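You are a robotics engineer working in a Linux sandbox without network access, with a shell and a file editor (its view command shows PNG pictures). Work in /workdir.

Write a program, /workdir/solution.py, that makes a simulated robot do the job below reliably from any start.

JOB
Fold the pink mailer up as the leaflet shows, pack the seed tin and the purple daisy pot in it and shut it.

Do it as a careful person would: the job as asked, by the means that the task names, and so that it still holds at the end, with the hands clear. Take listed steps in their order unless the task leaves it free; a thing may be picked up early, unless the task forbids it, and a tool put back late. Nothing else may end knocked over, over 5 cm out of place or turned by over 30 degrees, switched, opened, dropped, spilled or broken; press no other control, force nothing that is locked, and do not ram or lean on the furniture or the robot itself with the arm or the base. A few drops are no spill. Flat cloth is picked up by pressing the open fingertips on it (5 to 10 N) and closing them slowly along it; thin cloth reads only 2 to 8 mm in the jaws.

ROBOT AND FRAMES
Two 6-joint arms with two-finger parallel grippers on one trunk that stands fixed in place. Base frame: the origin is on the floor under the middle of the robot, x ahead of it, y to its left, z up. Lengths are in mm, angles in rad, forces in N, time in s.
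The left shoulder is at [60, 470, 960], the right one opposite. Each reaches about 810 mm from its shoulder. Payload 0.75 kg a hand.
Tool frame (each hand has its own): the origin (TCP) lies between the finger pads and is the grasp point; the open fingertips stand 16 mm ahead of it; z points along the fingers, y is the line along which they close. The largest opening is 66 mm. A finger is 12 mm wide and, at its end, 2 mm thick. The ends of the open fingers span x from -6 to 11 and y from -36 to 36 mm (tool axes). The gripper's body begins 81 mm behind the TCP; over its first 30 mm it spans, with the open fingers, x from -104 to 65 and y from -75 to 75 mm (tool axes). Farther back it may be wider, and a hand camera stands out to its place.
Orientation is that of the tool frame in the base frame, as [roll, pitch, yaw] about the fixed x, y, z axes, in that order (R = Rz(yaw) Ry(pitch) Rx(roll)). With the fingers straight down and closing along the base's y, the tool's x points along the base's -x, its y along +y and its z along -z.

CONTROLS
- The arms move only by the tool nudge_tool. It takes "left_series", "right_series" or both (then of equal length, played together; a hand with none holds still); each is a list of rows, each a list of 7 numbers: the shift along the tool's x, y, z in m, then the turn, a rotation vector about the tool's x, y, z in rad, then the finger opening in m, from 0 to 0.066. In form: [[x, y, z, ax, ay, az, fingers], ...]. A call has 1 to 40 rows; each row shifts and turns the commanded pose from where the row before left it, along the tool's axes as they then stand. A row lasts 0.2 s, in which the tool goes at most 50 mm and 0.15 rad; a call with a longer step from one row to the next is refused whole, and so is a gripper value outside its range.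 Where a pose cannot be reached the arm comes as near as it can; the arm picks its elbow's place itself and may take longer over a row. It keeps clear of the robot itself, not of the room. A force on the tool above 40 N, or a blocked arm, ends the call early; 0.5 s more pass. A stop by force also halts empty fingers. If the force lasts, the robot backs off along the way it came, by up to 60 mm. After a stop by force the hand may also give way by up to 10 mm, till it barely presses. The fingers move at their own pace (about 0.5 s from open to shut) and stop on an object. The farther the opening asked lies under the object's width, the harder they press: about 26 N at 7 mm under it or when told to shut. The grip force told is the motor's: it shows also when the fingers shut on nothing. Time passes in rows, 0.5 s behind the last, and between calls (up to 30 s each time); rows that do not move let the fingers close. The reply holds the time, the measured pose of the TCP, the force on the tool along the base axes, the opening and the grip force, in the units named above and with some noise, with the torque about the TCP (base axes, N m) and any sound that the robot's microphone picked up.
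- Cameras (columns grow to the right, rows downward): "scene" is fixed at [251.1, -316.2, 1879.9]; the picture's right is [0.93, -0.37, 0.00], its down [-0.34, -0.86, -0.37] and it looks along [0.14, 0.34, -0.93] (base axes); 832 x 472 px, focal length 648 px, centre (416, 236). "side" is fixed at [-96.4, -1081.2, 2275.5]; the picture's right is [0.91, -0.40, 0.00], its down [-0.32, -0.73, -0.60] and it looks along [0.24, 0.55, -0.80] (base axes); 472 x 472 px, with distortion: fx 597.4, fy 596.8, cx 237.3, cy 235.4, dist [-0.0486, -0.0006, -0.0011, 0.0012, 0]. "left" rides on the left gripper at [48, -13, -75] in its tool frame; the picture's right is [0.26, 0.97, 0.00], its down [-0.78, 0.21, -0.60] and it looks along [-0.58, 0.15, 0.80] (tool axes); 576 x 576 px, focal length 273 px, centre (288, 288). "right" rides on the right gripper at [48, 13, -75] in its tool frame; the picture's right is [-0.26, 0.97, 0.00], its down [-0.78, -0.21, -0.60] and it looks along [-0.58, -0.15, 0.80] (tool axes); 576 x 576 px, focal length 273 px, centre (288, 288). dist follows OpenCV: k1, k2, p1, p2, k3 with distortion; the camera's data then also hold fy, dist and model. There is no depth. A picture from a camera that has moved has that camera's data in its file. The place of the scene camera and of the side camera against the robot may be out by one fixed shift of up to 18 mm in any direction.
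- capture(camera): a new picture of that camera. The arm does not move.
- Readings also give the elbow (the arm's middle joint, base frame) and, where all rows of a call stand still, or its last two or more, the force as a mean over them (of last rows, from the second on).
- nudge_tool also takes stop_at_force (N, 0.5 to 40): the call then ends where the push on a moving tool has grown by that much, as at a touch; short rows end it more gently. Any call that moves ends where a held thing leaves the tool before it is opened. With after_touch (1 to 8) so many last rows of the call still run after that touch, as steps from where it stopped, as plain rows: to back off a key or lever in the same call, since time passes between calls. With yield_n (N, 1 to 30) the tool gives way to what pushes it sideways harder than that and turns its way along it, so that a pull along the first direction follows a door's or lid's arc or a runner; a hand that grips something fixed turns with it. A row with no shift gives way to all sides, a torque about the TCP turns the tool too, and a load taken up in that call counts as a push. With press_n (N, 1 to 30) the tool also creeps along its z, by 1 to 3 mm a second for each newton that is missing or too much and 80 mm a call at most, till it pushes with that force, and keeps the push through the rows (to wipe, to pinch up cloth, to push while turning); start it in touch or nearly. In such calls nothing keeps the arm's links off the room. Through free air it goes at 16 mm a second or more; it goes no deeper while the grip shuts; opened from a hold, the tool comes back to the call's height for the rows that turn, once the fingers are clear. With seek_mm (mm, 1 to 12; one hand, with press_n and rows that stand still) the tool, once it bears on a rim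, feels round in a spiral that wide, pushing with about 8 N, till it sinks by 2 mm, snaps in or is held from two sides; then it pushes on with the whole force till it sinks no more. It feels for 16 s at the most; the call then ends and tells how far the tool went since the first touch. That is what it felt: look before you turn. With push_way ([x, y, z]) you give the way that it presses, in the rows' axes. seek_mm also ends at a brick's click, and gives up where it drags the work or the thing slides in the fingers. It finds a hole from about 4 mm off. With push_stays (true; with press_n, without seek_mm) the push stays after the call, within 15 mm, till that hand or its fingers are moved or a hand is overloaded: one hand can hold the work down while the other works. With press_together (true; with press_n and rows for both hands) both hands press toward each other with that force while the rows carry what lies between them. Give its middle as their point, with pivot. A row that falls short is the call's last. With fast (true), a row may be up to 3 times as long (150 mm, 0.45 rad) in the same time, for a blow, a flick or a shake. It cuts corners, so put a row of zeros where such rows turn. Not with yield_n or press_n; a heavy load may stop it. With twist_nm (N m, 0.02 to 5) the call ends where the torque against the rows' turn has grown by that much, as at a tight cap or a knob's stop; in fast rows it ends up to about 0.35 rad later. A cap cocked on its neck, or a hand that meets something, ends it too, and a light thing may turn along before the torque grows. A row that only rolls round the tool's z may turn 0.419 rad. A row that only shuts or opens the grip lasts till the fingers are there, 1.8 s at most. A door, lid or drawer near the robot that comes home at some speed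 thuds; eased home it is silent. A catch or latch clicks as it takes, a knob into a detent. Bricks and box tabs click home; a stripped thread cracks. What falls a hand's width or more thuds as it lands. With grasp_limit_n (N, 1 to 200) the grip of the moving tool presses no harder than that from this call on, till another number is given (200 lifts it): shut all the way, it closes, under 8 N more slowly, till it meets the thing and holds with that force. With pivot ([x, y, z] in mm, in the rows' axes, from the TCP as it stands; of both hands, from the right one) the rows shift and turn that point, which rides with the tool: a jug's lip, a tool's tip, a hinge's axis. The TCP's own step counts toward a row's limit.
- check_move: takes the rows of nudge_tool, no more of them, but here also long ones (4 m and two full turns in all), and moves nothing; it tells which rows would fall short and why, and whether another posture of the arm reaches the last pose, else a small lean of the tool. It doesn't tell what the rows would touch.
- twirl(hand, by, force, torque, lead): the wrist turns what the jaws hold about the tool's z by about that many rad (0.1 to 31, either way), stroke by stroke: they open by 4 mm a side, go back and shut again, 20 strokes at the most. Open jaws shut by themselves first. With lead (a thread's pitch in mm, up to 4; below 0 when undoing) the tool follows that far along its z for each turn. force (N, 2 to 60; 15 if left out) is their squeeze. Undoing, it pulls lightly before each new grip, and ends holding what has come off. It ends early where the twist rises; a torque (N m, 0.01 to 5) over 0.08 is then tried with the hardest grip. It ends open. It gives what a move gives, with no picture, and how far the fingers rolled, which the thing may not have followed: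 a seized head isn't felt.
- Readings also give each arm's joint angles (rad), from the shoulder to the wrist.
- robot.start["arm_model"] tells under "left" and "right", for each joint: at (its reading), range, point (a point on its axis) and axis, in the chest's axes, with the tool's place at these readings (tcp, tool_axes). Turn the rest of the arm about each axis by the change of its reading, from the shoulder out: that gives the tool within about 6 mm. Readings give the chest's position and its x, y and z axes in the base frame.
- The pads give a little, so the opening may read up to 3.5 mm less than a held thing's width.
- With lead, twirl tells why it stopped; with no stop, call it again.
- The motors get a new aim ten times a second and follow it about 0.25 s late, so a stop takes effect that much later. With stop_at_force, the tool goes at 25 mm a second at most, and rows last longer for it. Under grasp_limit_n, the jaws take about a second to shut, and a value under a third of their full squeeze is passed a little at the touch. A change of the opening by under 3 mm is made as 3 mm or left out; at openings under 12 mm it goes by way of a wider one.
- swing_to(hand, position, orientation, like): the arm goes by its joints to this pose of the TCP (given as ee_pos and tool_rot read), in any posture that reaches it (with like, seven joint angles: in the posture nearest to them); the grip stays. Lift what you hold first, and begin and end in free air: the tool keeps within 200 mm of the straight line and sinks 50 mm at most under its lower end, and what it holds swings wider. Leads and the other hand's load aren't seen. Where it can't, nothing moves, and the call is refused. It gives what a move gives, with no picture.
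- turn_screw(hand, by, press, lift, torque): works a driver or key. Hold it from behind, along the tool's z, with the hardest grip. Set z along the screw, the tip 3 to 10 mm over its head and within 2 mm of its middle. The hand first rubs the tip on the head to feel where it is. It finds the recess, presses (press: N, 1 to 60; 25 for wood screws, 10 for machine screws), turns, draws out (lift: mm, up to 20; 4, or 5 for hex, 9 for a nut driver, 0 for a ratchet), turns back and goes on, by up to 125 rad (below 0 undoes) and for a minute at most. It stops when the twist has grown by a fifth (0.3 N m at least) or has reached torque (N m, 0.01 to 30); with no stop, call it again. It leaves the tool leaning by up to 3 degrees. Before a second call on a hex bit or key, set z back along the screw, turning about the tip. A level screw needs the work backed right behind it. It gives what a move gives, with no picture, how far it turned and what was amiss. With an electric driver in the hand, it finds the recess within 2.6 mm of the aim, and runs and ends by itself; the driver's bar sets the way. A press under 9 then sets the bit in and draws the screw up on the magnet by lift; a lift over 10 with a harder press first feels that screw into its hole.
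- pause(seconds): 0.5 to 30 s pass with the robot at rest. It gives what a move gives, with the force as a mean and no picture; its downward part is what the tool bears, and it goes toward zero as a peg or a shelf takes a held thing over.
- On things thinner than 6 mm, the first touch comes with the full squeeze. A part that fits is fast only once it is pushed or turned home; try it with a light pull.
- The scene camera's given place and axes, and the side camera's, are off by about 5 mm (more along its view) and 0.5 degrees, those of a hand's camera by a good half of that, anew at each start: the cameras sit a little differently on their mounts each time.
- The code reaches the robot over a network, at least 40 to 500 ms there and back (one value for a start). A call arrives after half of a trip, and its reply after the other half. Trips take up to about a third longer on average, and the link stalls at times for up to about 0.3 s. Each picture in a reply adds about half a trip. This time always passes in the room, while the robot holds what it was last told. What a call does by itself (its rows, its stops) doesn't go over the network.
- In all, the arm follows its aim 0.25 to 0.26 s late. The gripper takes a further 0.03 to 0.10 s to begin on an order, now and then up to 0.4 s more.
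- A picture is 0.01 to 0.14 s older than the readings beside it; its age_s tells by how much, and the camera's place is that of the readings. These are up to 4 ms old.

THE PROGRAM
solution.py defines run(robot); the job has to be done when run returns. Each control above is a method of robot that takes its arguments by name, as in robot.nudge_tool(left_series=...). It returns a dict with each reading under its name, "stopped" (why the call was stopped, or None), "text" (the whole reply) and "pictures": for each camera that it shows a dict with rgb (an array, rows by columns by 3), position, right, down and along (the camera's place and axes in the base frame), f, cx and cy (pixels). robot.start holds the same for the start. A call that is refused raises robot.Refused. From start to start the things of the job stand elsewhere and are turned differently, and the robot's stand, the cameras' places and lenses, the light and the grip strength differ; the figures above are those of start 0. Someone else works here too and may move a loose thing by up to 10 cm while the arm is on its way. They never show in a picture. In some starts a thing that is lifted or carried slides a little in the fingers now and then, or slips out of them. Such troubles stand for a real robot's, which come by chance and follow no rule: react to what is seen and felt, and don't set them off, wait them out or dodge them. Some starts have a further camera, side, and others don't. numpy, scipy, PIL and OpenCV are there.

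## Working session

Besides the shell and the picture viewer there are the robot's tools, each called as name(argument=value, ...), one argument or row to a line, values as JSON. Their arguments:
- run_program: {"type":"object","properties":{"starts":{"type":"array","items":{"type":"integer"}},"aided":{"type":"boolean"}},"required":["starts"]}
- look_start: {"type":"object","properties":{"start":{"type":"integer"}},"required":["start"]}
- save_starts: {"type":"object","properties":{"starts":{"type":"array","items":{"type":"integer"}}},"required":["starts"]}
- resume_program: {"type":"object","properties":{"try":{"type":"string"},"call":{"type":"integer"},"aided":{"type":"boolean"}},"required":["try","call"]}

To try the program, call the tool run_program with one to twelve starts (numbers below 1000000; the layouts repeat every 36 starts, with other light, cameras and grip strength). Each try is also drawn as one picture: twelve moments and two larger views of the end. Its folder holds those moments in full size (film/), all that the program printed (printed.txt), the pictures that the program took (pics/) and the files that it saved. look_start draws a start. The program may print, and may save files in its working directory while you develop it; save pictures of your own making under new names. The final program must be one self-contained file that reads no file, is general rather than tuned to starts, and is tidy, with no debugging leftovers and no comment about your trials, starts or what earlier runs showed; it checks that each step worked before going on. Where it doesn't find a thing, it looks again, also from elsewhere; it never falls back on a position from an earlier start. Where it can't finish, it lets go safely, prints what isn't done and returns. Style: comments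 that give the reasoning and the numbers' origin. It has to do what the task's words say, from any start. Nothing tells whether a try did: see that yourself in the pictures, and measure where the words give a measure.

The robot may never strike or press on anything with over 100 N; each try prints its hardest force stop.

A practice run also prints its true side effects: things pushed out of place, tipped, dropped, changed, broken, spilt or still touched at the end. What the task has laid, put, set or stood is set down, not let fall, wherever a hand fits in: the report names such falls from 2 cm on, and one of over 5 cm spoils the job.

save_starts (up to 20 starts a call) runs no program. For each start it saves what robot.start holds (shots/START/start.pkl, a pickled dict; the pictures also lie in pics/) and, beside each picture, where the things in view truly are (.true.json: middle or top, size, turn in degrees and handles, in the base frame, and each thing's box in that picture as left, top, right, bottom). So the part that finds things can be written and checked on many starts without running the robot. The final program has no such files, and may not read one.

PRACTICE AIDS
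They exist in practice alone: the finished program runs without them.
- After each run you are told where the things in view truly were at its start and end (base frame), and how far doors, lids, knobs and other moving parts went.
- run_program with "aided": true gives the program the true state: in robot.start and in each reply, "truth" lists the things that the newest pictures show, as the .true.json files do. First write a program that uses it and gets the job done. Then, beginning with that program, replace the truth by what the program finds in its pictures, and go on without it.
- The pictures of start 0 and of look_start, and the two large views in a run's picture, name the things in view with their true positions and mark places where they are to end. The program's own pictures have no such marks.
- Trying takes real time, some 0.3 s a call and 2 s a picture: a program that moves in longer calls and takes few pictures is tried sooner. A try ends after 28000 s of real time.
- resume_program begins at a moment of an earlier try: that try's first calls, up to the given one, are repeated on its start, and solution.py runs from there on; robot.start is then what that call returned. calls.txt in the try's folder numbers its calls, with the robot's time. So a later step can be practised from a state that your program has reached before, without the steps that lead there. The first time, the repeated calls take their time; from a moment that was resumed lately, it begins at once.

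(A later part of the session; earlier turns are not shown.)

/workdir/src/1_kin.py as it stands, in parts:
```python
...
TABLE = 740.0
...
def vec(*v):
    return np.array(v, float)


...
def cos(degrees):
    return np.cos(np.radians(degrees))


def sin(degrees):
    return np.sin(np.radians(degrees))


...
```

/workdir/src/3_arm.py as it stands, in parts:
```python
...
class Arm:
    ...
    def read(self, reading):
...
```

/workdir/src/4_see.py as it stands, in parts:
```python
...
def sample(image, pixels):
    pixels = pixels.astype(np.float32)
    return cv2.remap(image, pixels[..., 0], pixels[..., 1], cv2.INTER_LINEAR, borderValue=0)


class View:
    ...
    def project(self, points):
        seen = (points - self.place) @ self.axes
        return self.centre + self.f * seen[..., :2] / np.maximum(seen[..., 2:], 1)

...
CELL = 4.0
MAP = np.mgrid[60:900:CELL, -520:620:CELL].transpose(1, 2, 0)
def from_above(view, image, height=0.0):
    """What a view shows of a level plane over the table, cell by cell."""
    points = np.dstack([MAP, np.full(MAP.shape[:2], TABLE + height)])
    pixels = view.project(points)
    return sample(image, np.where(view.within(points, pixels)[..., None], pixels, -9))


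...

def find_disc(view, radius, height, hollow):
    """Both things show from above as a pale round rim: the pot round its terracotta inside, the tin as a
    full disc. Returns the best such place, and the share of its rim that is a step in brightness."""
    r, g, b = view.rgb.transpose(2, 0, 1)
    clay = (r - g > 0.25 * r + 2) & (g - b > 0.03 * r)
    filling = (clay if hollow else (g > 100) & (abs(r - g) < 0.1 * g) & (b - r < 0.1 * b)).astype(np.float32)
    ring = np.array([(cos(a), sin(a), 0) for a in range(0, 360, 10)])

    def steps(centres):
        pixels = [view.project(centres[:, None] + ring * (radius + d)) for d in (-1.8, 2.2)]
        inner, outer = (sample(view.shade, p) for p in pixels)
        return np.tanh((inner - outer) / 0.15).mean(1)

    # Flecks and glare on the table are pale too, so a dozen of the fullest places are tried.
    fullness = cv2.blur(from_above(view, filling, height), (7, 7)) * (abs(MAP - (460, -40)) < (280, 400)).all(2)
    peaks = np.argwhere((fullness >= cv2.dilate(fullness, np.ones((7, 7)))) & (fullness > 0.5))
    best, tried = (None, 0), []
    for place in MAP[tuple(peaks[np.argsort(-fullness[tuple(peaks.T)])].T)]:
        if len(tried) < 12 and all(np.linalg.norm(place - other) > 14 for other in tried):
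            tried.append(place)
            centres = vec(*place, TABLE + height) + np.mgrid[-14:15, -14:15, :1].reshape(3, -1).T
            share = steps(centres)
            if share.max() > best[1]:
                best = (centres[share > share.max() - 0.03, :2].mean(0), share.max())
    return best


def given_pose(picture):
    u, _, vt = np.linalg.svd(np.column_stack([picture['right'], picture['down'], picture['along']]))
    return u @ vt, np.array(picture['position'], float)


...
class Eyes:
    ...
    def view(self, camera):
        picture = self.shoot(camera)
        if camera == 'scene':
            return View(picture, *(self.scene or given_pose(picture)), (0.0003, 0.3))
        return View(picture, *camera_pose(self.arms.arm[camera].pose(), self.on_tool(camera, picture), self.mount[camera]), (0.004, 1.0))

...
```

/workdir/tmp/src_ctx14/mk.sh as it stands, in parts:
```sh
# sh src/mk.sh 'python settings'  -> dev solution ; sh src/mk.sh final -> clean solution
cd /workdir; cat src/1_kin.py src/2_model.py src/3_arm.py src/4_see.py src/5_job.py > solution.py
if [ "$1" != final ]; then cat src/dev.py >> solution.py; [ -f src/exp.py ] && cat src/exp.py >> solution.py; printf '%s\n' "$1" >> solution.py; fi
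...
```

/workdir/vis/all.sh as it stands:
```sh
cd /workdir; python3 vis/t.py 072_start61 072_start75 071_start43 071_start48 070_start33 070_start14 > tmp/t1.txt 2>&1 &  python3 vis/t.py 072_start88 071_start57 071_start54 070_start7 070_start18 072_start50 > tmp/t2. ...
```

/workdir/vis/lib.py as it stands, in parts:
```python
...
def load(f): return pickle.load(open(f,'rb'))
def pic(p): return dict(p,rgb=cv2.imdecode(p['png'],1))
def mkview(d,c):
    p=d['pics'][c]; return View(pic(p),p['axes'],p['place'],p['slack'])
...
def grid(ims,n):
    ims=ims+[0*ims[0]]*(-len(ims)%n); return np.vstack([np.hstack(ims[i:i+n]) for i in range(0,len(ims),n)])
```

```bash
cd /workdir; cat src/2_model.py src/3_arm.py
```

```text
# ---------------------------------------------------------------- the mailer

CARD = 2.8


def mirrored(half):
    return half + [(u, -v) for u, v in half[::-1]]


def die_line():
    """Each panel of the flat blank: its parent, a point on its crease, the axis it folds
    up about and its outline. The mailer's frame has its origin on the table under the
    middle of the floor, u toward the lid, v to the left and z up."""
    panels = {
        'floor': (None, None, None, mirrored([(-54, 83.4), (54, 83.4)])),
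        'front': ('floor', (-54, 0), (0, 1), mirrored([(-108.2, 0.1), (-111, 7), (-118.2, 10), (-118.2, 79.85), (-54, 79.85)])),
        'back': ('floor', (54, 0), (0, -1), mirrored([(54, 79.85), (119, 79.85)])),
        'lid': ('back', (119, 0), (0, -1), mirrored([(119, 72), (223.7, 72)])),
        'tuck': ('lid', (223.7, 0), (0, -1), mirrored([(223.7, 67.8), (261.4, 67.8), (271.4, 65.1), (279.2, 58.5), (283.1, 48.5)]))}
    ear = [(56.5, 79.85), (56.5, 124.5), (61, 130.2), (101.3, 130.2), (115.3, 105), (116.7, 79.85)]
    wing = [(121.5, 72), (123.4, 82.6), (126.8, 91.2), (134.7, 102.7), (146.8, 114.6), (165.9, 128.5), (197.8, 128.4), (217.8, 72)]
    for side, s in SIDE.items():
        for name, parent, outline in (
                ('outer', 'floor', [(-55.6, 83.4), (-55.6, 148.2), (55.6, 148.2), (55.6, 83.4)]),
                ('top', side + ' outer', [(-51.6, 148.2), (-51.5, 155.1), (51.5, 155.1), (51.6, 148.2)]),
                ('inner', side + ' top', [(-51.5, 155.1), (-48.5, 218.9), (48.5, 218.9), (51.5, 155.1)]),
                ('front ear', 'front', [(-u, v) for u, v in ear]), ('back ear', 'back', ear), ('wing', 'lid', wing)):
            panels[f'{side} {name}'] = (parent, (0, s * outline[0][1]), (s, 0), [(u, s * v) for u, v in outline])
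    return panels


PANELS = die_line()


def panel_poses(angles):
    """For each panel the turn and shift that take a flat point (u, v, height over the
    card's middle) to its place when the creases are folded by `angles` (degrees)."""
    poses = {'floor': (np.eye(3), vec(0, 0, CARD / 2))}
    for name, (parent, point, axis, _) in PANELS.items():
        if parent:
            R, t = poses[parent]
            Q, c = turn(np.radians(angles.get(name, 0)) * vec(*axis, 0)), vec(*point, 0)
            poses[name] = (R @ Q, R @ (c - Q @ c) + t)
    return poses


def on_panel(name, angles, u, v, height=0.0):
    R, t = panel_poses(angles)[name]
    return R @ vec(u, v, height) + t


def panel_grid(outline, step):
    """Points spread over a panel and along its rim."""
    corners = np.array(outline, np.float32)
    (u0, v0), (u1, v1) = corners.min(0), corners.max(0)
    points = [p for p in np.mgrid[u0:u1:step, v0:v1:step].reshape(2, -1).T
              if cv2.pointPolygonTest(corners, (float(p[0]), float(p[1])), True) > step / 3]
    for a, b in zip(corners, np.roll(corners, -1, 0)):
        points += list(np.linspace(a, b, int(np.linalg.norm(b - a) / step) + 1, endpoint=False))
    return np.c_[np.array(points), np.zeros(len(points))]


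COARSE = {name: panel_grid(panel[3], 22) for name, panel in PANELS.items()}


# ---------------------------------------------------------------- moving the arms

# Points of the hand in tool axes. The fingertips end 16 mm ahead of the TCP and
# their middle is 2.5 mm off its x.
TIP = vec(2.5, 0, 15.5)
HEEL = vec(6.5, 0, 16)          # the edge of the fingertips that meets the card when the hand leans
ON_CARD = 4.2                   # its height over the table when it does
OPEN = 66.0
# Joint stiffness in N m/rad, from how far the command must lead to give a push.
STIFFNESS = vec(68, 330, 290, 30, 70, 20)
# The hand as balls (x, y, z, radius) in tool axes: fingers, rail, body and both cameras.
HAND_BALLS = np.array([(2, y, z, r) for s in (-1, 1) for y, z, r in ((34 * s, 10, 7), (40 * s, -12, 15), (44 * s, -45, 26), (56 * s, -82, 26))]
                      + [(2, 0, 10, 7), (2, 0, -15, 18), (0, 0, -50, 30), (0, 0, -110, 48), (0, 0, -180, 48),
                         (42, 0, -82, 26), (-62, 0, -108, 32), (-103, 0, -108, 32)], float)
PLATFORM = (175.0, 840.0)       # the robot's own platform lies behind this x and below this z
LEAFLET = 590.0                 # the leaflet stands beyond this x and leans away


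def arm_balls(hand, q):
    """Hand and forearm as balls in the base frame."""
    p, R, points, _ = chain(hand, q)
    return np.vstack([np.c_[HAND_BALLS[:, :3] @ R.T + p, HAND_BALLS[:, 3]],
                      np.c_[np.linspace(points[3], points[2], 6), np.full(6, 45)]])


class Trouble(Exception):
    """A step did not go as it should."""


class FellShort(Trouble):
    """An arm did not get to a pose, though nothing was in its way."""


def pad_tip(y, width=OPEN):
    """The inner edge of the fingertip on the tool's +y (1) or -y (-1) side."""
    return TIP + vec(0, y * width / 2, 0)


class Goal:
    """Where a point of the hand is to be. What is left out stays as it was."""

    def __init__(self, point=None, axes=None, tip=None, width=None, push=None):
        self.point, self.axes, self.tip, self.width, self.push = point, axes, tip, width, push


def joint_lag(hand, q):
    """Middle and half width (rad) of the band by which each joint trails its command:
    gravity droops the shoulder and elbow, and friction grows with their load."""
    p, R, points, axes = chain(hand, q)
    weights = (((points[1] + points[2]) / 2, 7.8, 1), ((points[2] + points[3]) / 2, 6.9, 2),
               (points[3] + 90 * R[:, 2], 9.8, 5))
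    load = np.zeros(6)
    for place, newtons, last in weights:
        arms = place - points[:last + 1]
        load[:last + 1] += newtons / 1000 * (arms[:, 0] * axes[:last + 1, 1] - arms[:, 1] * axes[:last + 1, 0])
    middle = -load * vec(0, 2.7, 2.0, 9, 9, 0)
    half = vec(2.4, 2.0, 2.0, 3.5, 4.0, 3.0) + abs(load) * vec(0, 1.7, 1.7, 0, 0, 0)
    return middle / 1000, half / 1000


class Arm:
    """One arm: what it reads, what it was told, and where it is meant to be."""

    def __init__(self, hand, reading):
        self.hand = hand
        self.offset = np.zeros(6)       # true joint angles less their readings
        self.seat = seat_of(hand, np.zeros(5))
        self.trim = np.zeros((2, 6))    # lag beyond the model, going down and going up
        self.tip = TIP
        self.sure = False               # whether the commanded pose is known exactly
        self.read(reading)
        self.width = float(np.clip(self.opening, 0, OPEN))
        self.start_from(self.measured)

    def read(self, reading):
        h = self.hand
        p = np.array(reading[h + '_ee_pos'], float)
        R = Rotation.from_euler('xyz', reading[h + '_tool_rot']).as_matrix()
        q = np.delete(np.array(reading[h + '_joint angles'], float), 2)
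        for _ in range(2):              # the pose reading is steadier than the joint readings
            at, axes_now, points, axes = chain(h, q)
            J = np.hstack([np.cross(axes, at - points) / 200, axes])
            q = q + np.linalg.solve(J @ J.T + 1e-3 * np.eye(6), J @ np.r_[(p - at) / 200, turn_of(R @ axes_now.T)])
        self.measured, self.q = (p, R), q
        self.opening = reading[h + '_width']
        self.force = np.array(reading[h + '_contact_force'], float)

    def start_from(self, commanded):
        self.commanded = commanded
        self.q_told = nearest_posture(self.hand, *commanded, self.q)
        self.aim = self.q + self.offset
        self.way = np.zeros(6)
        self.push = np.zeros(3)

    def recalibrate(self, offset, seat):
        self.aim, self.offset, self.seat = self.aim + offset - self.offset, offset, seat

    def pose(self):
        return seated(self.hand, self.q + self.offset, self.seat)

    def command_for(self, q, width, push):
        """The pose to command so that the true joints come to q, pushing with this force."""
        self.way = np.clip(self.way + (q - self.aim) / 0.0007, -1, 1)
        middle, half = joint_lag(self.hand, q)
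        p, R, points, axes = chain(self.hand, q)
        torque = np.cross(axes, p + R @ self.tip - points) @ push / 1000
        up = (self.way + 1) / 2
        self.q_told = (q - self.offset + middle + half * self.way + torque / STIFFNESS
                       + up * self.trim[1] + (1 - up) * self.trim[0])
        if not in_range(self.q_told):
            raise Trouble(f'the {self.hand} arm cannot take that pose {q}')
        self.aim, self.width, self.push = q, width, push
        return (*forward(self.hand, self.q_told), width)

    def learn(self, q_before):
        """After a move through free air, a joint that moved shows its real lag."""
        middle, half = joint_lag(self.hand, self.q)
        for j in range(6):
            if abs(self.way[j]) == 1 and (self.q[j] - q_before[j]) * self.way[j] > 0.001:
                side = int(self.way[j] > 0)
                extra = self.q_told[j] - self.q[j] - middle[j] - half[j] * self.way[j]
                self.trim[side, j] += 0.6 * (np.clip(extra, -0.012, 0.012) - self.trim[side, j])


class Arms:
    """Moves both hands in the mailer's frame: origin under the middle of its floor,
    u toward the lid, v to the left, z up from the table."""

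    def __init__(self, robot):
        self.robot = robot
        self.arm = {h: Arm(h, robot.start) for h in SIDE}
        self.axes, self.origin = np.eye(3), vec(0, 0, TABLE)
        self.clicks = 0
        self.obstacles = lambda: np.zeros((0, 4))

    def take(self, reply):
        for arm in self.arm.values():
            arm.read(reply)
        self.clicks += reply['text'].count('click')
        return reply

    def reframe(self, origin, axes):
        self.origin, self.axes = origin, axes

    def to_base(self, p, R):
        return self.origin + self.axes @ p, self.axes @ R

    def from_base(self, p, R):
        return self.axes.T @ (p - self.origin), self.axes.T @ R

    def to_arm(self, hand, p, R):
        (Q, t), (p, R) = self.arm[hand].seat, self.to_base(p, R)
        return Q.T @ (p - t), Q.T @ R

    def pose(self, hand):
        return self.from_base(*self.arm[hand].pose())

    def aim(self, hand):
        return self.from_base(*seated(hand, self.arm[hand].aim, self.arm[hand].seat))

    def tip(self, hand):
        p, R = self.pose(hand)
        return p + R @ self.arm[hand].tip

    def aimed_tip(self, hand):
        p, R = self.aim(hand)
        return p + R @ self.arm[hand].tip

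    def miss(self, hand):
        """How far the working point of the hand is from where it is meant to be."""
        return self.tip(hand) - self.aimed_tip(hand)

    def exerted(self, hand):
        """The force on the work: what was asked, and what the joints add by trailing their aim."""
        arm = self.arm[hand]
        p, R, points, axes = chain(hand, arm.aim)
        rates = np.cross(axes, p + R @ arm.tip - points) @ self.axes
        return self.axes.T @ arm.push - np.linalg.solve(rates.T @ (rates / STIFFNESS[:, None]) / 1000, self.miss(hand))

    def gap(self, hand, tip, axes):
        """How far the hand would be from all obstacles with its fingertips at this pose."""
        p, R = self.to_base(tip - axes @ TIP, axes)
        things, X = self.obstacles(), HAND_BALLS[:, :3] @ R.T + p
        gaps = np.c_[cdist(X, things[:, :3]) - things[:, 3], np.maximum(X[:, 0] - PLATFORM[0], X[:, 2] - PLATFORM[1])]
        return (gaps - HAND_BALLS[:, 3:]).min()

    def clearance(self, hand):
        p, R = self.pose(hand)
        return min(self.gap(hand, p + R @ TIP, R), (p + R @ TIP)[2] - 20)

    def resync(self, hand):
        """Rows are steps from the commanded pose, which a stop resets to a pose that is only
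        roughly known. Commanding the present pose outright makes it known again."""
        arm = self.arm[hand]
        if not arm.sure:
            p, R = arm.commanded
            try:
                self.take(self.robot.swing_to(hand=hand, position=p.tolist(), like=np.insert(arm.q, 2, 0).tolist(),
                                              orientation=Rotation.from_matrix(R).as_euler('xyz').tolist()))
                arm.sure = True
            except self.robot.Refused:
                pass

    def stations(self, hand, goals):
        """TCP, axes, opening and push at the start and at each goal."""
        arm = self.arm[hand]
        out = [(*self.aim(hand), arm.width, self.axes.T @ arm.push)]
        for g in goals:
            p, R, width, push = out[-1]
            point = p + R @ (arm.tip if g.tip is None else g.tip) if g.point is None else vec(*g.point)
            arm.tip = arm.tip if g.tip is None else g.tip
            R = R if g.axes is None else g.axes
            out.append((point - R @ arm.tip, R, width if g.width is None else g.width,
                        push if g.push is None else vec(*g.push)))
        return out

    def move(self, goals, step=25.0, free=False, rest=0, **options):
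        """Straight lines through the goals of one or both hands, `step` mm a row."""
        goals = {h: g if isinstance(g, list) else [g] for h, g in goals.items()}
        count = max(map(len, goals.values()))
        ways = {h: self.stations(h, g + [Goal()] * (count - len(g))) for h, g in goals.items()}
        tracks = {h: [] for h in ways}
        for i in range(count):
            n = 1
            for way in ways.values():
                (p0, R0, _, f0), (p1, R1, _, f1) = way[i:i + 2]
                n = max(n, np.linalg.norm(p1 - p0) / step, np.linalg.norm(turn_of(R0.T @ R1)) / 0.1,
                        np.linalg.norm(f1 - f0) / 5)
            n = int(np.ceil(n - 1e-6))
            for h, way in ways.items():
                (p0, R0, w0, f0), (p1, R1, w1, f1) = way[i:i + 2]
                for t in np.arange(1, n + 1) / n:
                    near = tracks[h][-1][0] if tracks[h] else self.arm[h].aim
                    q = nearest_posture(h, *self.to_arm(h, p0 + t * (p1 - p0), R0 @ turn(t * turn_of(R0.T @ R1))), near)
                    if q is None or not in_range(q - self.arm[h].offset, 0.015):
                        raise Trouble(f'the {h} arm cannot reach {p1} {q}')
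                    tracks[h].append((q, w0 + t * (w1 - w0), self.axes @ (f0 + t * (f1 - f0))))
        return self.play(tracks, free, rest, **options)

    def posture_for(self, hand, goals):
        """Of the wrist's two postures for the first goal, the one from which all the goals
        are reached clear of the end stops; if both are, the nearer one."""
        arm, tip = self.arm[hand], self.arm[hand].tip
        poses = [self.to_arm(hand, p, R) for p, R, _, _ in self.stations(hand, goals)[1:]]
        arm.tip = tip
        options = []
        for first in postures(hand, *poses[0]):
            q, room = first, 0.25
            for pose in poses:
                q = nearest_posture(hand, *pose, q)
                if q is None:
                    raise Trouble(f'the {hand} arm cannot reach {pose[0]}')
                room = min(room, (q - arm.offset - JOINT_RANGE[:, 0]).min(), (JOINT_RANGE[:, 1] - q + arm.offset).min())
            if room > 0.03:
                options.append((abs(first - arm.aim).sum() - 40 * room, first))
        if not options:
            raise Trouble(f'the {hand} arm cannot reach {poses[0][0]}')
        return min(options, key=lambda o: o[0])[1]

    def route(self, hand, end):
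        """A clear way to these joint angles. The wrist goes in straight lines while its own
        joints turn evenly, which passes their straight posture without a whirl. Where the
        direct way is blocked, the wrist first draws back and comes in from a like place."""
        arm, s = self.arm[hand], SIDE[hand]
        other, things = arm_balls(OTHER[hand], self.arm[OTHER[hand]].aim), self.obstacles()

        def gaps(q):
            balls = arm_balls(hand, q)
            X, radius = balls[:, :3], balls[:, 3]
            return vec((X[:, 2] - TABLE - radius).min(),
                       (np.maximum(X[:, 0] - PLATFORM[0], X[:, 2] - PLATFORM[1]) - radius).min(),
                       (LEAFLET + 0.2 * (X[:, 2] - TABLE) - X[:, 0] - radius).min(),
                       *[(cdist(X, o[:, :3]) - o[:, 3] - radius[:, None]).min() for o in (other, things)])

        wanted = np.minimum(vec(20, 10, 10, 25, 20), np.minimum(gaps(arm.aim), gaps(end)) - 2)

        def leg(a, b):
            count = int(max(np.linalg.norm(b[:3] - a[:3]) / 25, abs(b[3:] - a[3:]).max() / 0.13)) + 1
            track = []
            for k in range(1, count + 1):
                at = a + (b - a) * k / count
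                q = reach_to(hand, at[:3])
                if q is None or not in_range(np.r_[q, at[3:]] - arm.offset, 0.02) or (gaps(np.r_[q, at[3:]]) < wanted).any():
                    return None
                track.append(np.r_[q, at[3:]])
            return track

        first, last = (np.r_[chain(hand, q)[2][3], q[3:]] for q in (arm.aim, end))
        detours = [vec(x, s * y, z, 0, 0, 0) for x, y, z in (
            (0, 0, 0), (0, 0, 60), (0, 70, 30), (-60, 0, 60), (0, 0, 130), (-40, 90, 100), (-110, 30, 120),
            (0, 170, 60), (-40, 30, 220), (-90, 200, 180))]
        outs = [(first + d, leg(first, first + d)) for d in detours]
        ins = [(last + d, leg(last + d, last)) for d in detours]
        pairs = [(a, b) for a in outs for b in ins if a[1] and b[1]]
        for (a, out), (b, back) in sorted(pairs, key=lambda p: len(p[0][1]) + len(p[1][1]) + np.linalg.norm((p[0][0] - p[1][0])[:3]) / 25):
            across = leg(a, b)
            if across:
                return out + across + back
        raise Trouble(f'no clear way for the {hand} arm')

    def travel(self, hand, goal, then=()):
        """Through free air to a goal, arriving in a posture that suits the goals after it."""
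        for last in (False, True):
            track = self.route(hand, self.posture_for(hand, [goal, *then]))
            width = self.stations(hand, [goal])[1][2]
            try:
                return self.play({hand: [(q, width, np.zeros(3)) for q in track]}, True)
            except FellShort:
                if last:
                    raise
                self.resync(hand)

    def play(self, tracks, free=False, rest=0, **options):
        """Sends the tracks as rows. A call also ends where a panel slips from between the jaws,
        or at a jolt on a hand that only holds still. Both are harmless: the arms then go on."""
        before = {h: self.arm[h].q for h in tracks}
        todo = [{h: self.arm[h].command_for(*s) for h, s in zip(tracks, stations)} for stations in zip(*tracks.values())]
        todo += todo[-1:] * rest
        harmless, stops = ['left the tool', *[f'({h} hand)' for h in SIDE if h not in tracks]], 0
        while todo:
            series, done = self.rows_for(todo)
            reply = self.take(self.robot.nudge_tool(**series, **options))
            if not reply['stopped'] and 'approached as far' not in reply['text']:
                todo = todo[done[-1] + 1:]
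            elif any(words in (reply['stopped'] or '') for words in harmless) and stops < 6:
                stops += 1 if 'left the tool' in reply['stopped'] else 3
                row = re.search(r'row (\d+)', reply['stopped'])
                held = {h: (*arm.commanded, arm.width) for h, arm in self.arm.items()}
                todo = [{**held, **stage} for stage in todo[done[int(row[1]) - 1 if row else -1]:]]
                for h, arm in self.arm.items():
                    arm.commanded, arm.sure = todo[0][h][:2], False
                    self.resync(h)
                    if not arm.sure:
                        arm.commanded = arm.measured
            else:
                for h in SIDE if reply['stopped'] else tracks:
                    self.arm[h].start_from(self.arm[h].measured)
                    self.arm[h].sure = False
                raise Trouble(reply['stopped']) if reply['stopped'] else FellShort('an arm fell short of its pose')
        for h in tracks:
            arm = self.arm[h]
            if abs(arm.aim[3] - arm.offset[3] - arm.q[3]) > 0.6:
                # Passing its straight posture, the wrist has come out the other way round.
                arm.aim = nearest_posture(h, *forward(h, arm.aim), arm.q + arm.offset)
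            elif free and np.linalg.norm(self.miss(h)) > 10:
                # No lag is this large: the robot has changed the commanded pose, or the hand has met something.
                arm.sure = False
                self.resync(h)
                if np.linalg.norm(self.miss(h)) > 12:
                    arm.trim[:] = 0
                    raise Trouble(f'something holds up the {h} hand')
            elif free and arm.sure:
                arm.learn(before[h])
        return reply

    def rows_for(self, stages):
        """The rows of one call, and the stage that each belongs to. A call has at most 40
        rows, and none may shift the tool by over 50 mm or turn it by over 0.15 rad."""
        series, done = {h + '_series': [] for h in stages[0]}, []
        for i, stage in enumerate(stages):
            steps = {}
            for h, (p, R, width) in stage.items():
                p0, R0 = self.arm[h].commanded
                steps[h] = (R0.T @ (p - p0) / 1000, turn_of(R0.T @ R), float(width) / 1000)
            n = int(max(max(np.linalg.norm(d) / 0.048, np.linalg.norm(a) / 0.145) for d, a, _ in steps.values())) + 1
            if len(done) + n > 40:
                break
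            done += [i] * n
            for h, (d, a, width) in steps.items():
                series[h + '_series'] += [[*(d @ turn(a * k / n) / n).tolist(), *(a / n).tolist(), width] for k in range(n)]
                self.arm[h].commanded = stage[h][:2]
        return series, done

    def settle(self, *hands, within=0.8):
        """Takes out what is left of the lag; only for hands in free air."""
        for _ in range(3):
            off = [h for h in hands if np.linalg.norm(self.miss(h)) > within]
            if not off:
                break
            for h in off:
                arm = self.arm[h]
                error = arm.aim - arm.q - arm.offset
                arm.way = np.where(abs(error) > 0.0008, np.sign(error), arm.way)
            self.move({h: Goal() for h in off}, free=True)
```

```bash
cd /workdir; cat vis/tt.py vis/lib.py; cat src/fake.py; cat src/all.sh; ls runs | tail -20
```

```text
exec(open('/workdir/vis/lib.py').read())
R={}; t0=time.process_time(); k=0
for run in sys.argv[1:]:
    for f in sorted(glob.glob(f'/workdir/runs/{run}/look*.pkl')):
        d=load(f)
        if not(d['kind'] in('thing','sight') or (d['kind']=='look' and d['what'][:4]=='pack' and len(d['free'])==2)): continue
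        for c in d['pics']:
            v=mkview(d,c)
            for name,(r,h,ho) in {'seed tin':(25,18,False),'purple daisy pot':(21,36,True)}.items():
                if name not in d['things']: continue
                p,s=find_disc(v,r,h,ho); k+=1; e=99 if p is None else np.linalg.norm(p-d['things'][name]['centre'][:2])
                R.setdefault((name[-3:],d['kind'],c),[]).append((s,e))
                if s>.5 and e>12: print('FALSE',run,d['n'],c,name,'%.2f'%s,p,d['things'][name]['centre'])
                if s<.65 and d['kind']=='thing' and c=='right' and d['name']==name and d['what'][:4]!='find': print('MISS',run,d['n'],d['what'],'%.2f %.0f'%(s,e))
                if s<.65 and d['kind']=='look' and c=='scene' and d['things'][name]['centre'][0]<440: print('MISSBOX',run,d['n'],name,'%.2f %.0f'%(s,e))
for key in sorted(R):
    a=np.array(R[key]); g=a[:,1]<12; print(key,len(a),'true',np.histogram(a[g,0],[0,.4,.5,.6,.7,.8,.9,1.01])[0],'false',np.histogram(a[~g,0],[0,.2,.3,.4,.5,.6,1.01])[0],'err %.1f'%(np.median(a[g,1]) if g.any() else 0))
print((time.process_time()-t0)/k)
import pickle,glob,sys,time,os
exec(''.join(open('/workdir/src/'+f).read() for f in ('1_kin.py','2_model.py','3_arm.py','4_see.py')))
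np.set_printoptions(precision=1,suppress=True,linewidth=200)
def short(k): return ''.join(w[0] for w in k.split()).upper() if ' ' in k else k
def load(f): return pickle.load(open(f,'rb'))
def pic(p): return dict(p,rgb=cv2.imdecode(p['png'],1))
def mkview(d,c):
    p=d['pics'][c]; return View(pic(p),p['axes'],p['place'],p['slack'])
def overlay(d,c,view,state,size=420,lines=True):
    im=cv2.cvtColor(pic(d['pics'][c])['rgb'],cv2.COLOR_RGB2BGR); sh=Shape(state)
    P=view.project(np.vstack([COARSE[n]@Q.T+t for n,Q,t in zip(NAMES,sh.turns,sh.shifts)])); lo,hi=P.min(0).clip(0),np.minimum(P.max(0),im.shape[1::-1]); m=(lo+hi)/2; k=size/((hi-lo).max()+30)
    im=cv2.warpAffine(im,np.array([[k,0,size/2-k*m[0]],[0,k,size/2-k*m[1]]]),(size,size),flags=cv2.INTER_CUBIC)
    if lines:
        for p in view.edges(sh)[2]: cv2.circle(im,tuple(np.round((k*(p-m)+size/2)*4).astype(int)),3,(0,255,0),-1,cv2.LINE_AA,2)
    cv2.putText(im,f"{d['n']} {c}",(3,14),0,.5,(0,255,255),1); return im
def grid(ims,n):
    ims=ims+[0*ims[0]]*(-len(ims)%n); return np.vstack([np.hstack(ims[i:i+n]) for i in range(0,len(ims),n)])
"""dry run: checks reach and paths only"""
import pickle,sys,os,json,glob
D='/workdir/tmp/dry'+os.environ.get('D',''); os.makedirs(D,exist_ok=True); os.chdir(D); exec(open('/workdir/solution.py').read())
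SAVE=False; RESUME=None; AIDED_LOOK=AIDED_THINGS=True; N=int(sys.argv[1])
class Fake:
    class Refused(Exception): pass
    def __init__(s,n):
        s.start=pickle.load(open(f'/workdir/shots/{n}/start.pkl','rb')); s.start['truth']=[t for f in glob.glob(f'/workdir/shots/{n}/pics/*.true.json') for t in json.load(open(f))['things'] if 'mailer' not in t['name']]
        s.r=dict(s.start); del s.r['truth']; s.r['text']=''; s.r['stopped']=None; s.n=0; s.rows=0
    def put(s,h,w):
        a=S.job.arms.arm[h]; q=a.aim-a.offset; p,R=forward(h,q); f=sys._getframe(); names=[]
        while f: names.append(f.f_code.co_name); f=f.f_back
        if w<1: w=2. if 'pinch' in names else 5. if 'squeeze' in names else 9. if 'fold_side' in names else w
        if w==20 and ('park' in names or 'pack' in names): w=49. if 'tin' in S.what else 40.
        s.r.update({h+'_ee_pos':p,h+'_tool_rot':Rotation.from_matrix(R).as_euler('xyz'),h+'_joint angles':np.insert(q,2,0),h+'_width':w})
    def swing_to(s,**k): return dict(s.r)
    def nudge_tool(s,**k):
        s.n+=1; s.rows+=max(len(k.get(h+'_series',[])) for h in SIDE)
        for h in SIDE:
            for r in k.get(h+'_series',[]): assert np.linalg.norm(r[:3])<=.05 and np.linalg.norm(r[3:6])<=.15 and 0<=r[6]<=.0660001,r
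            if h+'_series' in k: s.put(h,r[6]*1000)
        return dict(s.r)
    def capture(s,camera): return dict(s.r,pictures=s.start['pictures'])
    def pause(s,**k): return dict(s.r)
Eyes.view=lambda s,c:None; Eyes.sight=lambda s,h:log('sight',h)
def find_blank(s):
    c0,a=pickle.load(open('/workdir/tmp/poses.pkl','rb'))[N]; s.believe(np.r_[c0,np.degrees(a),np.zeros(len(CREASES))]); return True
Eyes.find_blank=find_blank
def finish(s): s.bare=pickle.load(open('/workdir/tmp/rooms.pkl','rb'))[N]
Eyes.finish_survey=finish; Eyes.calibrate=lambda s:None
_row=Arm.command_for
def row(s,q,*a):
    if abs(q-s.aim).max()>.3: print('JUMP',s.hand,S.n,s.aim,q)
    return _row(s,q,*a)
Arm.command_for=row; Arm.learn=lambda *a:None
V={'__name__':'v'}; exec(open('/workdir/dev/viz.py').read(),V); _play2=Arms.play
SW=[]
def play2(s,tracks,free=False,*a,**k):
    hit={}
    for h,t in tracks.items():
        Q=np.array([q for q,_,_ in t]); tr=sys._getframe(1).f_code.co_name=='travel'; Q=Q[-1:] if tr else Q; m=np.minimum(Q-JOINT_RANGE[:,0],JOINT_RANGE[:,1]-Q).min(0)
        if os.environ.get('LIM') and (abs(Q[:,4]).min()<.3 or m.min()<.12): print('LIM',S.n+1,sys._getframe(2).f_code.co_name,h,'q5 %.2f'%abs(Q[:,4]).min(),'j%d %.2f'%(m.argmin()+1,m.min()))
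    if RIGHT in tracks and not any(w in S.what for w in ('find','aside','pack')):
        for q,w,_ in tracks[RIGHT]: SW.append((S.what,free,*forward(RIGHT,q),w))
    for h in (tracks if len(sys.argv)>2 and re.search(os.environ.get('WHAT',''),S.what) else ()):
        for q,w,_ in tracks[h][::2]:
            hands={o:(*s.aim(o),s.arm[o].width) for o in SIDE}; hands[h]=(*s.from_base(*forward(h,q)),w)
            for c in V['contacts'](dict(ang=S.job.angles,hands=hands,frame=(s.axes,s.origin)),float(os.environ.get('NEAR',1))):
                n,d=c.rsplit(' ',1)
                if (free and n[0]==h[0] and 'floor' not in n) or '-r.' in n or 'platform' in n or 'table' in n or re.search(os.environ.get('ALSO','zzz'),n): hit[n]=min(hit.get(n,99),int(d))
    hit={k:v for k,v in hit.items() if v<8}
    if hit: print('PATH',S.n+1,sys._getframe(2).f_code.co_name,hit)
    return _play2(s,tracks,free,*a,**k)
Arms.play=play2
_slide=Job.slide
def slide(s):
    if not hasattr(s,'at'): s.at=f'{s.things[TIN]} {s.things[POT]} {np.linalg.norm(s.things[TIN]-s.things[POT]):.0f}'
    _slide(s)
Job.slide=slide
if os.environ.get('OFF'):
    OFF=vec(*eval(os.environ['OFF'])); _sl=Job.slide
    def slide2(s):
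        _sl(s); st=s.eyes.state(); st[:3]+=OFF; s.eyes.believe(st); s.done.add(tuple(s.place))
    Job.slide=slide2; Job.put_in_place=lambda s,k:s.place is None or tuple(s.place) in s.done or s.slide()
f=Fake(N); run(f); builtins.print(N,'dry',f.n,round(f.rows*.2+f.n*.7),[l.strip()[:170] for l in open('sum.txt') if not l.startswith('c') and not l.startswith('PATH')][:4],getattr(S.job,'at',''))
if os.environ.get('SWEEP'):
    pickle.dump(SW,open('/workdir/tmp/sweep.pkl','wb'))
export OMP_NUM_THREADS=1 OPENBLAS_NUM_THREADS=1; cd /workdir
(for n in $(seq 0 2 35); do D=a python3 src/fake.py $n $1; grep PATH tmp/drya/sum.txt; done > tmp/d0.txt 2>&1 &  for n in $(seq 1 2 35); do D=b python3 src/fake.py $n $1;  grep PATH tmp/dryb/sum.txt; done > tmp/d1.txt 2>&1; wait); cat tmp/d0.txt tmp/d1.txt | sed 's/.JUMP[^,]*]\x27//' | cut -c1-200
066_start7
067_start12
068_start14
068_start18
068_start33
068_start7
069_start7
070_start14
070_start18
070_start33
070_start7
071_start43
071_start48
071_start50
071_start54
071_start57
072_start50
072_start61
072_start75
072_start88
```

```bash
cd /workdir; cat > tmp/v.py <<'E'
exec(open('/workdir/vis/lib.py').read())
ims=[]
for run,n in (('072_start61',77),('071_start48',66),('071_start43',43),('070_start18',64)):
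    d=load(f'runs/{run}/look{n:04d}.pkl'); p=pic(d['pics']['right']); im=cv2.cvtColor(p['rgb'],cv2.COLOR_RGB2BGR); v=mkview(d,'right')
    c=d['things'][d['name']]['centre']; px=v.project(vec(c[0],c[1],740+(18 if 'tin' in d['name'] else 36))); cv2.circle(im,tuple(px.astype(int)),4,(0,255,0),-1); ims.append(cv2.resize(im,(400,400)))
cv2.imwrite('tmp/a.png',grid(ims,4))
E
python3 tmp/v.py
```

```text
(no output)
```

View /workdir/tmp/a.png

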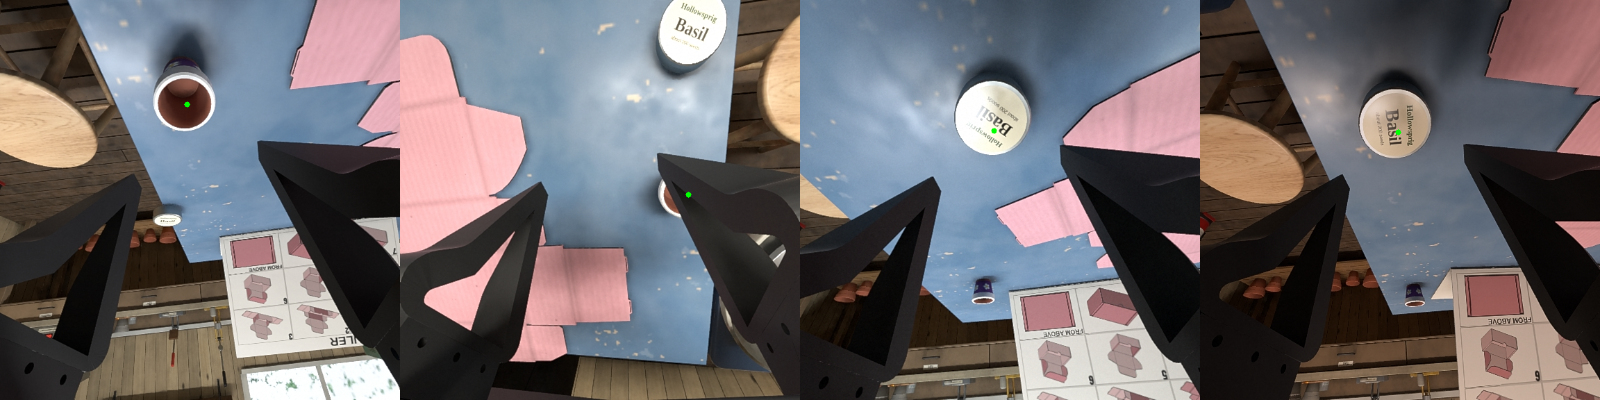

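```bash
cd /workdir; cp -r src tmp/src_ctx15; python3 - <<'E'
s=open('src/4_see.py').read()
a=s.index('def find_disc'); b=s.index('def given_pose')
s=s[:a]+'''def find_disc(view, radius, height, hollow):
    """Both things show from above as a pale round rim: the pot round its terracotta inside, the tin as a
    full disc. Returns the best such place, and the share of its rim that is a step in brightness."""
    r, g, b = view.rgb.transpose(2, 0, 1)
    clay = (r - g > 0.22 * r + 2) & (g - b > 0.02 * r)
    pale = (g > 70) & (abs(r - g - 0.07 * r) < 0.13 * r) & (b < 1.06 * r) & (b - g < 0.05 * g)
    filling = from_above(view, (clay if hollow else pale).astype(np.float32), height)
    distance = CELL * np.hypot(*np.mgrid[-10:11, -10:11])
    inside, around = (cv2.filter2D(filling, -1, zone / zone.sum()) for zone in (distance < radius - 6, abs(distance - radius - 9) < 5))
    # At a grazing angle, anything on the far wall can look round.
    steep = np.linalg.norm(MAP - view.place[:2], axis=2) < 1.5 * (view.place[2] - TABLE - height)
    promise = (inside - around) * (inside > 0.5) * steep
    ring, best = np.array([(cos(a), sin(a), 0) for a in range(0, 360, 10)]), (None, 0)
    # Flecks and glare on the table are pale too, so several places are tried.
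    for _ in range(6):
        if promise.max() < 0.2:
            break
        place = MAP[np.unravel_index(promise.argmax(), promise.shape)]
        promise[np.linalg.norm(MAP - place, axis=2) < 20] = 0
        centres = vec(*place, TABLE + height) + np.mgrid[-12:13, -12:13, :1].reshape(3, -1).T
        inner, outer = (sample(view.shade, view.project(centres[:, None] + ring * (radius + d))) for d in (-1.8, 2.2))
        share = np.tanh((inner - outer) / 0.15).mean(1)
        if share.max() > best[1]:
            best = (centres[share > share.max() - 0.03, :2].mean(0), share.max())
    return best


'''+s[b:]
open('src/4_see.py','w').write(s)
E
export OMP_NUM_THREADS=1; sed -i 's/if s>.5 and e>12/if s>.62 and e>14/; s/if s<.65 and d\[.kind.\]==.thing./if s<.75 and d["kind"]=="thing"/' vis/tt.py
(python3 vis/tt.py '072_*' '070_*' > tmp/t1.txt & python3 vis/tt.py '071_*' > tmp/t2.txt; wait); cat tmp/t1.txt tmp/t2.txt | cut -c1-150 | tail -60
```

```text
FALSE 072_* 18 left seed tin 0.76 [488.5 -28. ] [412.0, -144.0, 749.0]
FALSE 072_* 11 left seed tin 0.99 [ 292.4 -269.7] [280.0, -279.0, 749.0]
FALSE 072_* 11 left purple daisy pot 0.90 [ 320.5 -184.5] [309.0, -193.0, 758.0]
FALSE 072_* 41 scene seed tin 0.63 [377.5 256. ] [280.0, -279.0, 749.0]
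FALSE 072_* 44 scene seed tin 0.62 [377.3 256.1] [280.0, -279.0, 749.0]
FALSE 070_* 9 left seed tin 0.71 [469.5 471. ] [320.0, -174.0, 749.0]
FALSE 070_* 30 right seed tin 0.63 [620.5 151. ] [320.0, -174.0, 749.0]
FALSE 070_* 512 right seed tin 0.64 [ 578.2 -311.2] [514.0, -140.0, 749.0]
MISS 070_* 512 pack the seed tin 0.64 183
FALSE 070_* 27 right seed tin 0.72 [519. -19.] [549.0, -132.0, 749.0]
FALSE 070_* 21 right seed tin 0.67 [623.  128.5] [313.0, -127.0, 749.0]
FALSE 070_* 61 scene seed tin 0.71 [ 190.1 -345.9] [557.0, -252.0, 749.0]
('pot', 'look', 'left') 16 true [1 1 2 1 0 0 0] false [11  0  0  0  0  0] err 4.7
('pot', 'look', 'right') 16 true [0 0 0 0 0 0 2] false [12  0  1  1  0  0] err 3.2
('pot', 'look', 'scene') 16 true [0 0 0 0 0 4 9] false [0 0 0 0 0 3] err 5.3
('pot', 'sight', 'left') 46 true [0 0 0 0 0 1 8] false [24  6  3  1  0  3] err 8.5
('pot', 'sight', 'right') 46 true [ 1  1  0  1  0  2 13] false [26  0  1  0  0  1] err 4.5
('pot', 'thing', 'left') 16 true [0 0 0 0 0 2 0] false [10  4  0  0  0  0] err 4.3
('pot', 'thing', 'right') 58 true [ 0  0  0  1  0  4 29] false [17  2  4  1  0  0] err 6.3
('pot', 'thing', 'scene') 84 true [ 3  2  1  1  2 13 18] false [ 5  9 17  4  0  9] err 5.1
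('tin', 'look', 'left') 16 true [ 0  0  0  0  0  1 10] false [3 0 0 2 0 0] err 5.9
('tin', 'look', 'right') 16 true [0 1 3 2 0 0 1] false [6 0 0 2 1 0] err 5.0
('tin', 'look', 'scene') 16 true [ 0  0  0  1  0  0 13] false [0 0 0 1 0 1] err 5.8
('tin', 'sight', 'left') 46 true [0 0 0 1 2 0 8] false [ 4  1  2 12 10  6] err 6.1
('tin', 'sight', 'right') 46 true [ 0  0  1  2  0  2 10] false [ 1  0  0 16  9  5] err 4.9
('tin', 'thing', 'left') 16 true [0 0 0 0 0 1 3] false [7 0 1 0 2 2] err 4.6
('tin', 'thing', 'right') 58 true [ 0  0  1  4  1  1 29] false [9 0 1 3 8 1] err 6.3
('tin', 'thing', 'scene') 84 true [ 0  0  1  2  4  2 43] false [ 0  0  0  6 19  7] err 5.0
0.02689770344127517
FALSE 071_* 16 left seed tin 0.64 [591.5 378. ] [313.0, -127.0, 749.0]
FALSE 071_* 24 right seed tin 0.65 [ 170.5 -178.2] [578.0, -105.0, 749.0]
FALSE 071_* 26 right seed tin 0.83 [ 397.5 -203.5] [578.0, -105.0, 749.0]
MISS 071_* 66 move the purple daisy pot aside 0.32 77
FALSE 071_* 508 right seed tin 0.64 [ 668.5 -390.5] [381.0, 6.0, 752.0]
FALSE 071_* 9 left seed tin 0.62 [467.1 468.5] [320.0, -174.0, 749.0]
FALSE 071_* 13 left seed tin 0.66 [617.  181.5] [274.0, -280.0, 749.0]
FALSE 071_* 41 scene seed tin 0.65 [ 258.3 -460.8] [274.0, -280.0, 749.0]
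FALSE 071_* 60 scene seed tin 0.64 [ 256.8 -460. ] [274.0, -280.0, 749.0]
FALSE 071_* 477 scene seed tin 0.65 [ 260.9 -462. ] [555.0, -258.0, 749.0]
MISSBOX 071_* 499 seed tin 0.65 7
MISSBOX 071_* 528 seed tin 0.65 8
MISSBOX 071_* 528 purple daisy pot 0.00 99
FALSE 071_* 27 right seed tin 0.71 [ 458.  -155.3] [460.0, -129.0, 749.0]
('pot', 'look', 'left') 12 true [0 2 1 0 0 0 0] false [6 1 0 1 1 0] err 6.0
('pot', 'look', 'right') 12 true [0 0 0 0 0 0 2] false [9 0 1 0 0 0] err 5.4
('pot', 'look', 'scene') 12 true [0 0 0 2 0 0 7] false [3 0 0 0 0 0] err 4.3
('pot', 'sight', 'left') 29 true [0 0 0 0 0 1 5] false [14  5  2  2  0  0] err 7.5
('pot', 'sight', 'right') 29 true [0 0 2 0 1 1 7] false [18  0  0  0  0  0] err 3.8
('pot', 'thing', 'left') 10 true [0 1 2 1 0 0 0] false [2 1 1 1 1 0] err 4.2
('pot', 'thing', 'right') 36 true [ 0  1  0  0  0  1 25] false [5 2 1 0 1 0] err 5.0
('pot', 'thing', 'scene') 53 true [ 0  0  0  9  0  5 20] false [14  3  0  1  0  1] err 3.7
('tin', 'look', 'left') 12 true [0 0 0 0 0 1 7] false [2 0 0 2 0 0] err 8.1
('tin', 'look', 'right') 12 true [0 1 2 2 0 0 0] false [1 0 2 1 2 1] err 2.3
('tin', 'look', 'scene') 12 true [0 0 0 3 0 0 7] false [0 0 0 2 0 0] err 3.5
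('tin', 'sight', 'left') 29 true [0 0 1 0 1 0 8] false [5 0 1 6 3 4] err 6.3
('tin', 'sight', 'right') 29 true [0 0 2 1 0 2 8] false [0 0 0 5 7 4] err 3.4
('tin', 'thing', 'left') 10 true [0 0 0 0 0 0 6] false [0 0 2 0 0 2] err 5.2
('tin', 'thing', 'right') 36 true [ 0  0  1  1  1  1 24] false [0 0 0 4 3 1] err 5.0
('tin', 'thing', 'scene') 53 true [ 0  0  0  6  2  1 26] false [0 0 0 6 9 3] err 4.1
0.027391182733160623
```

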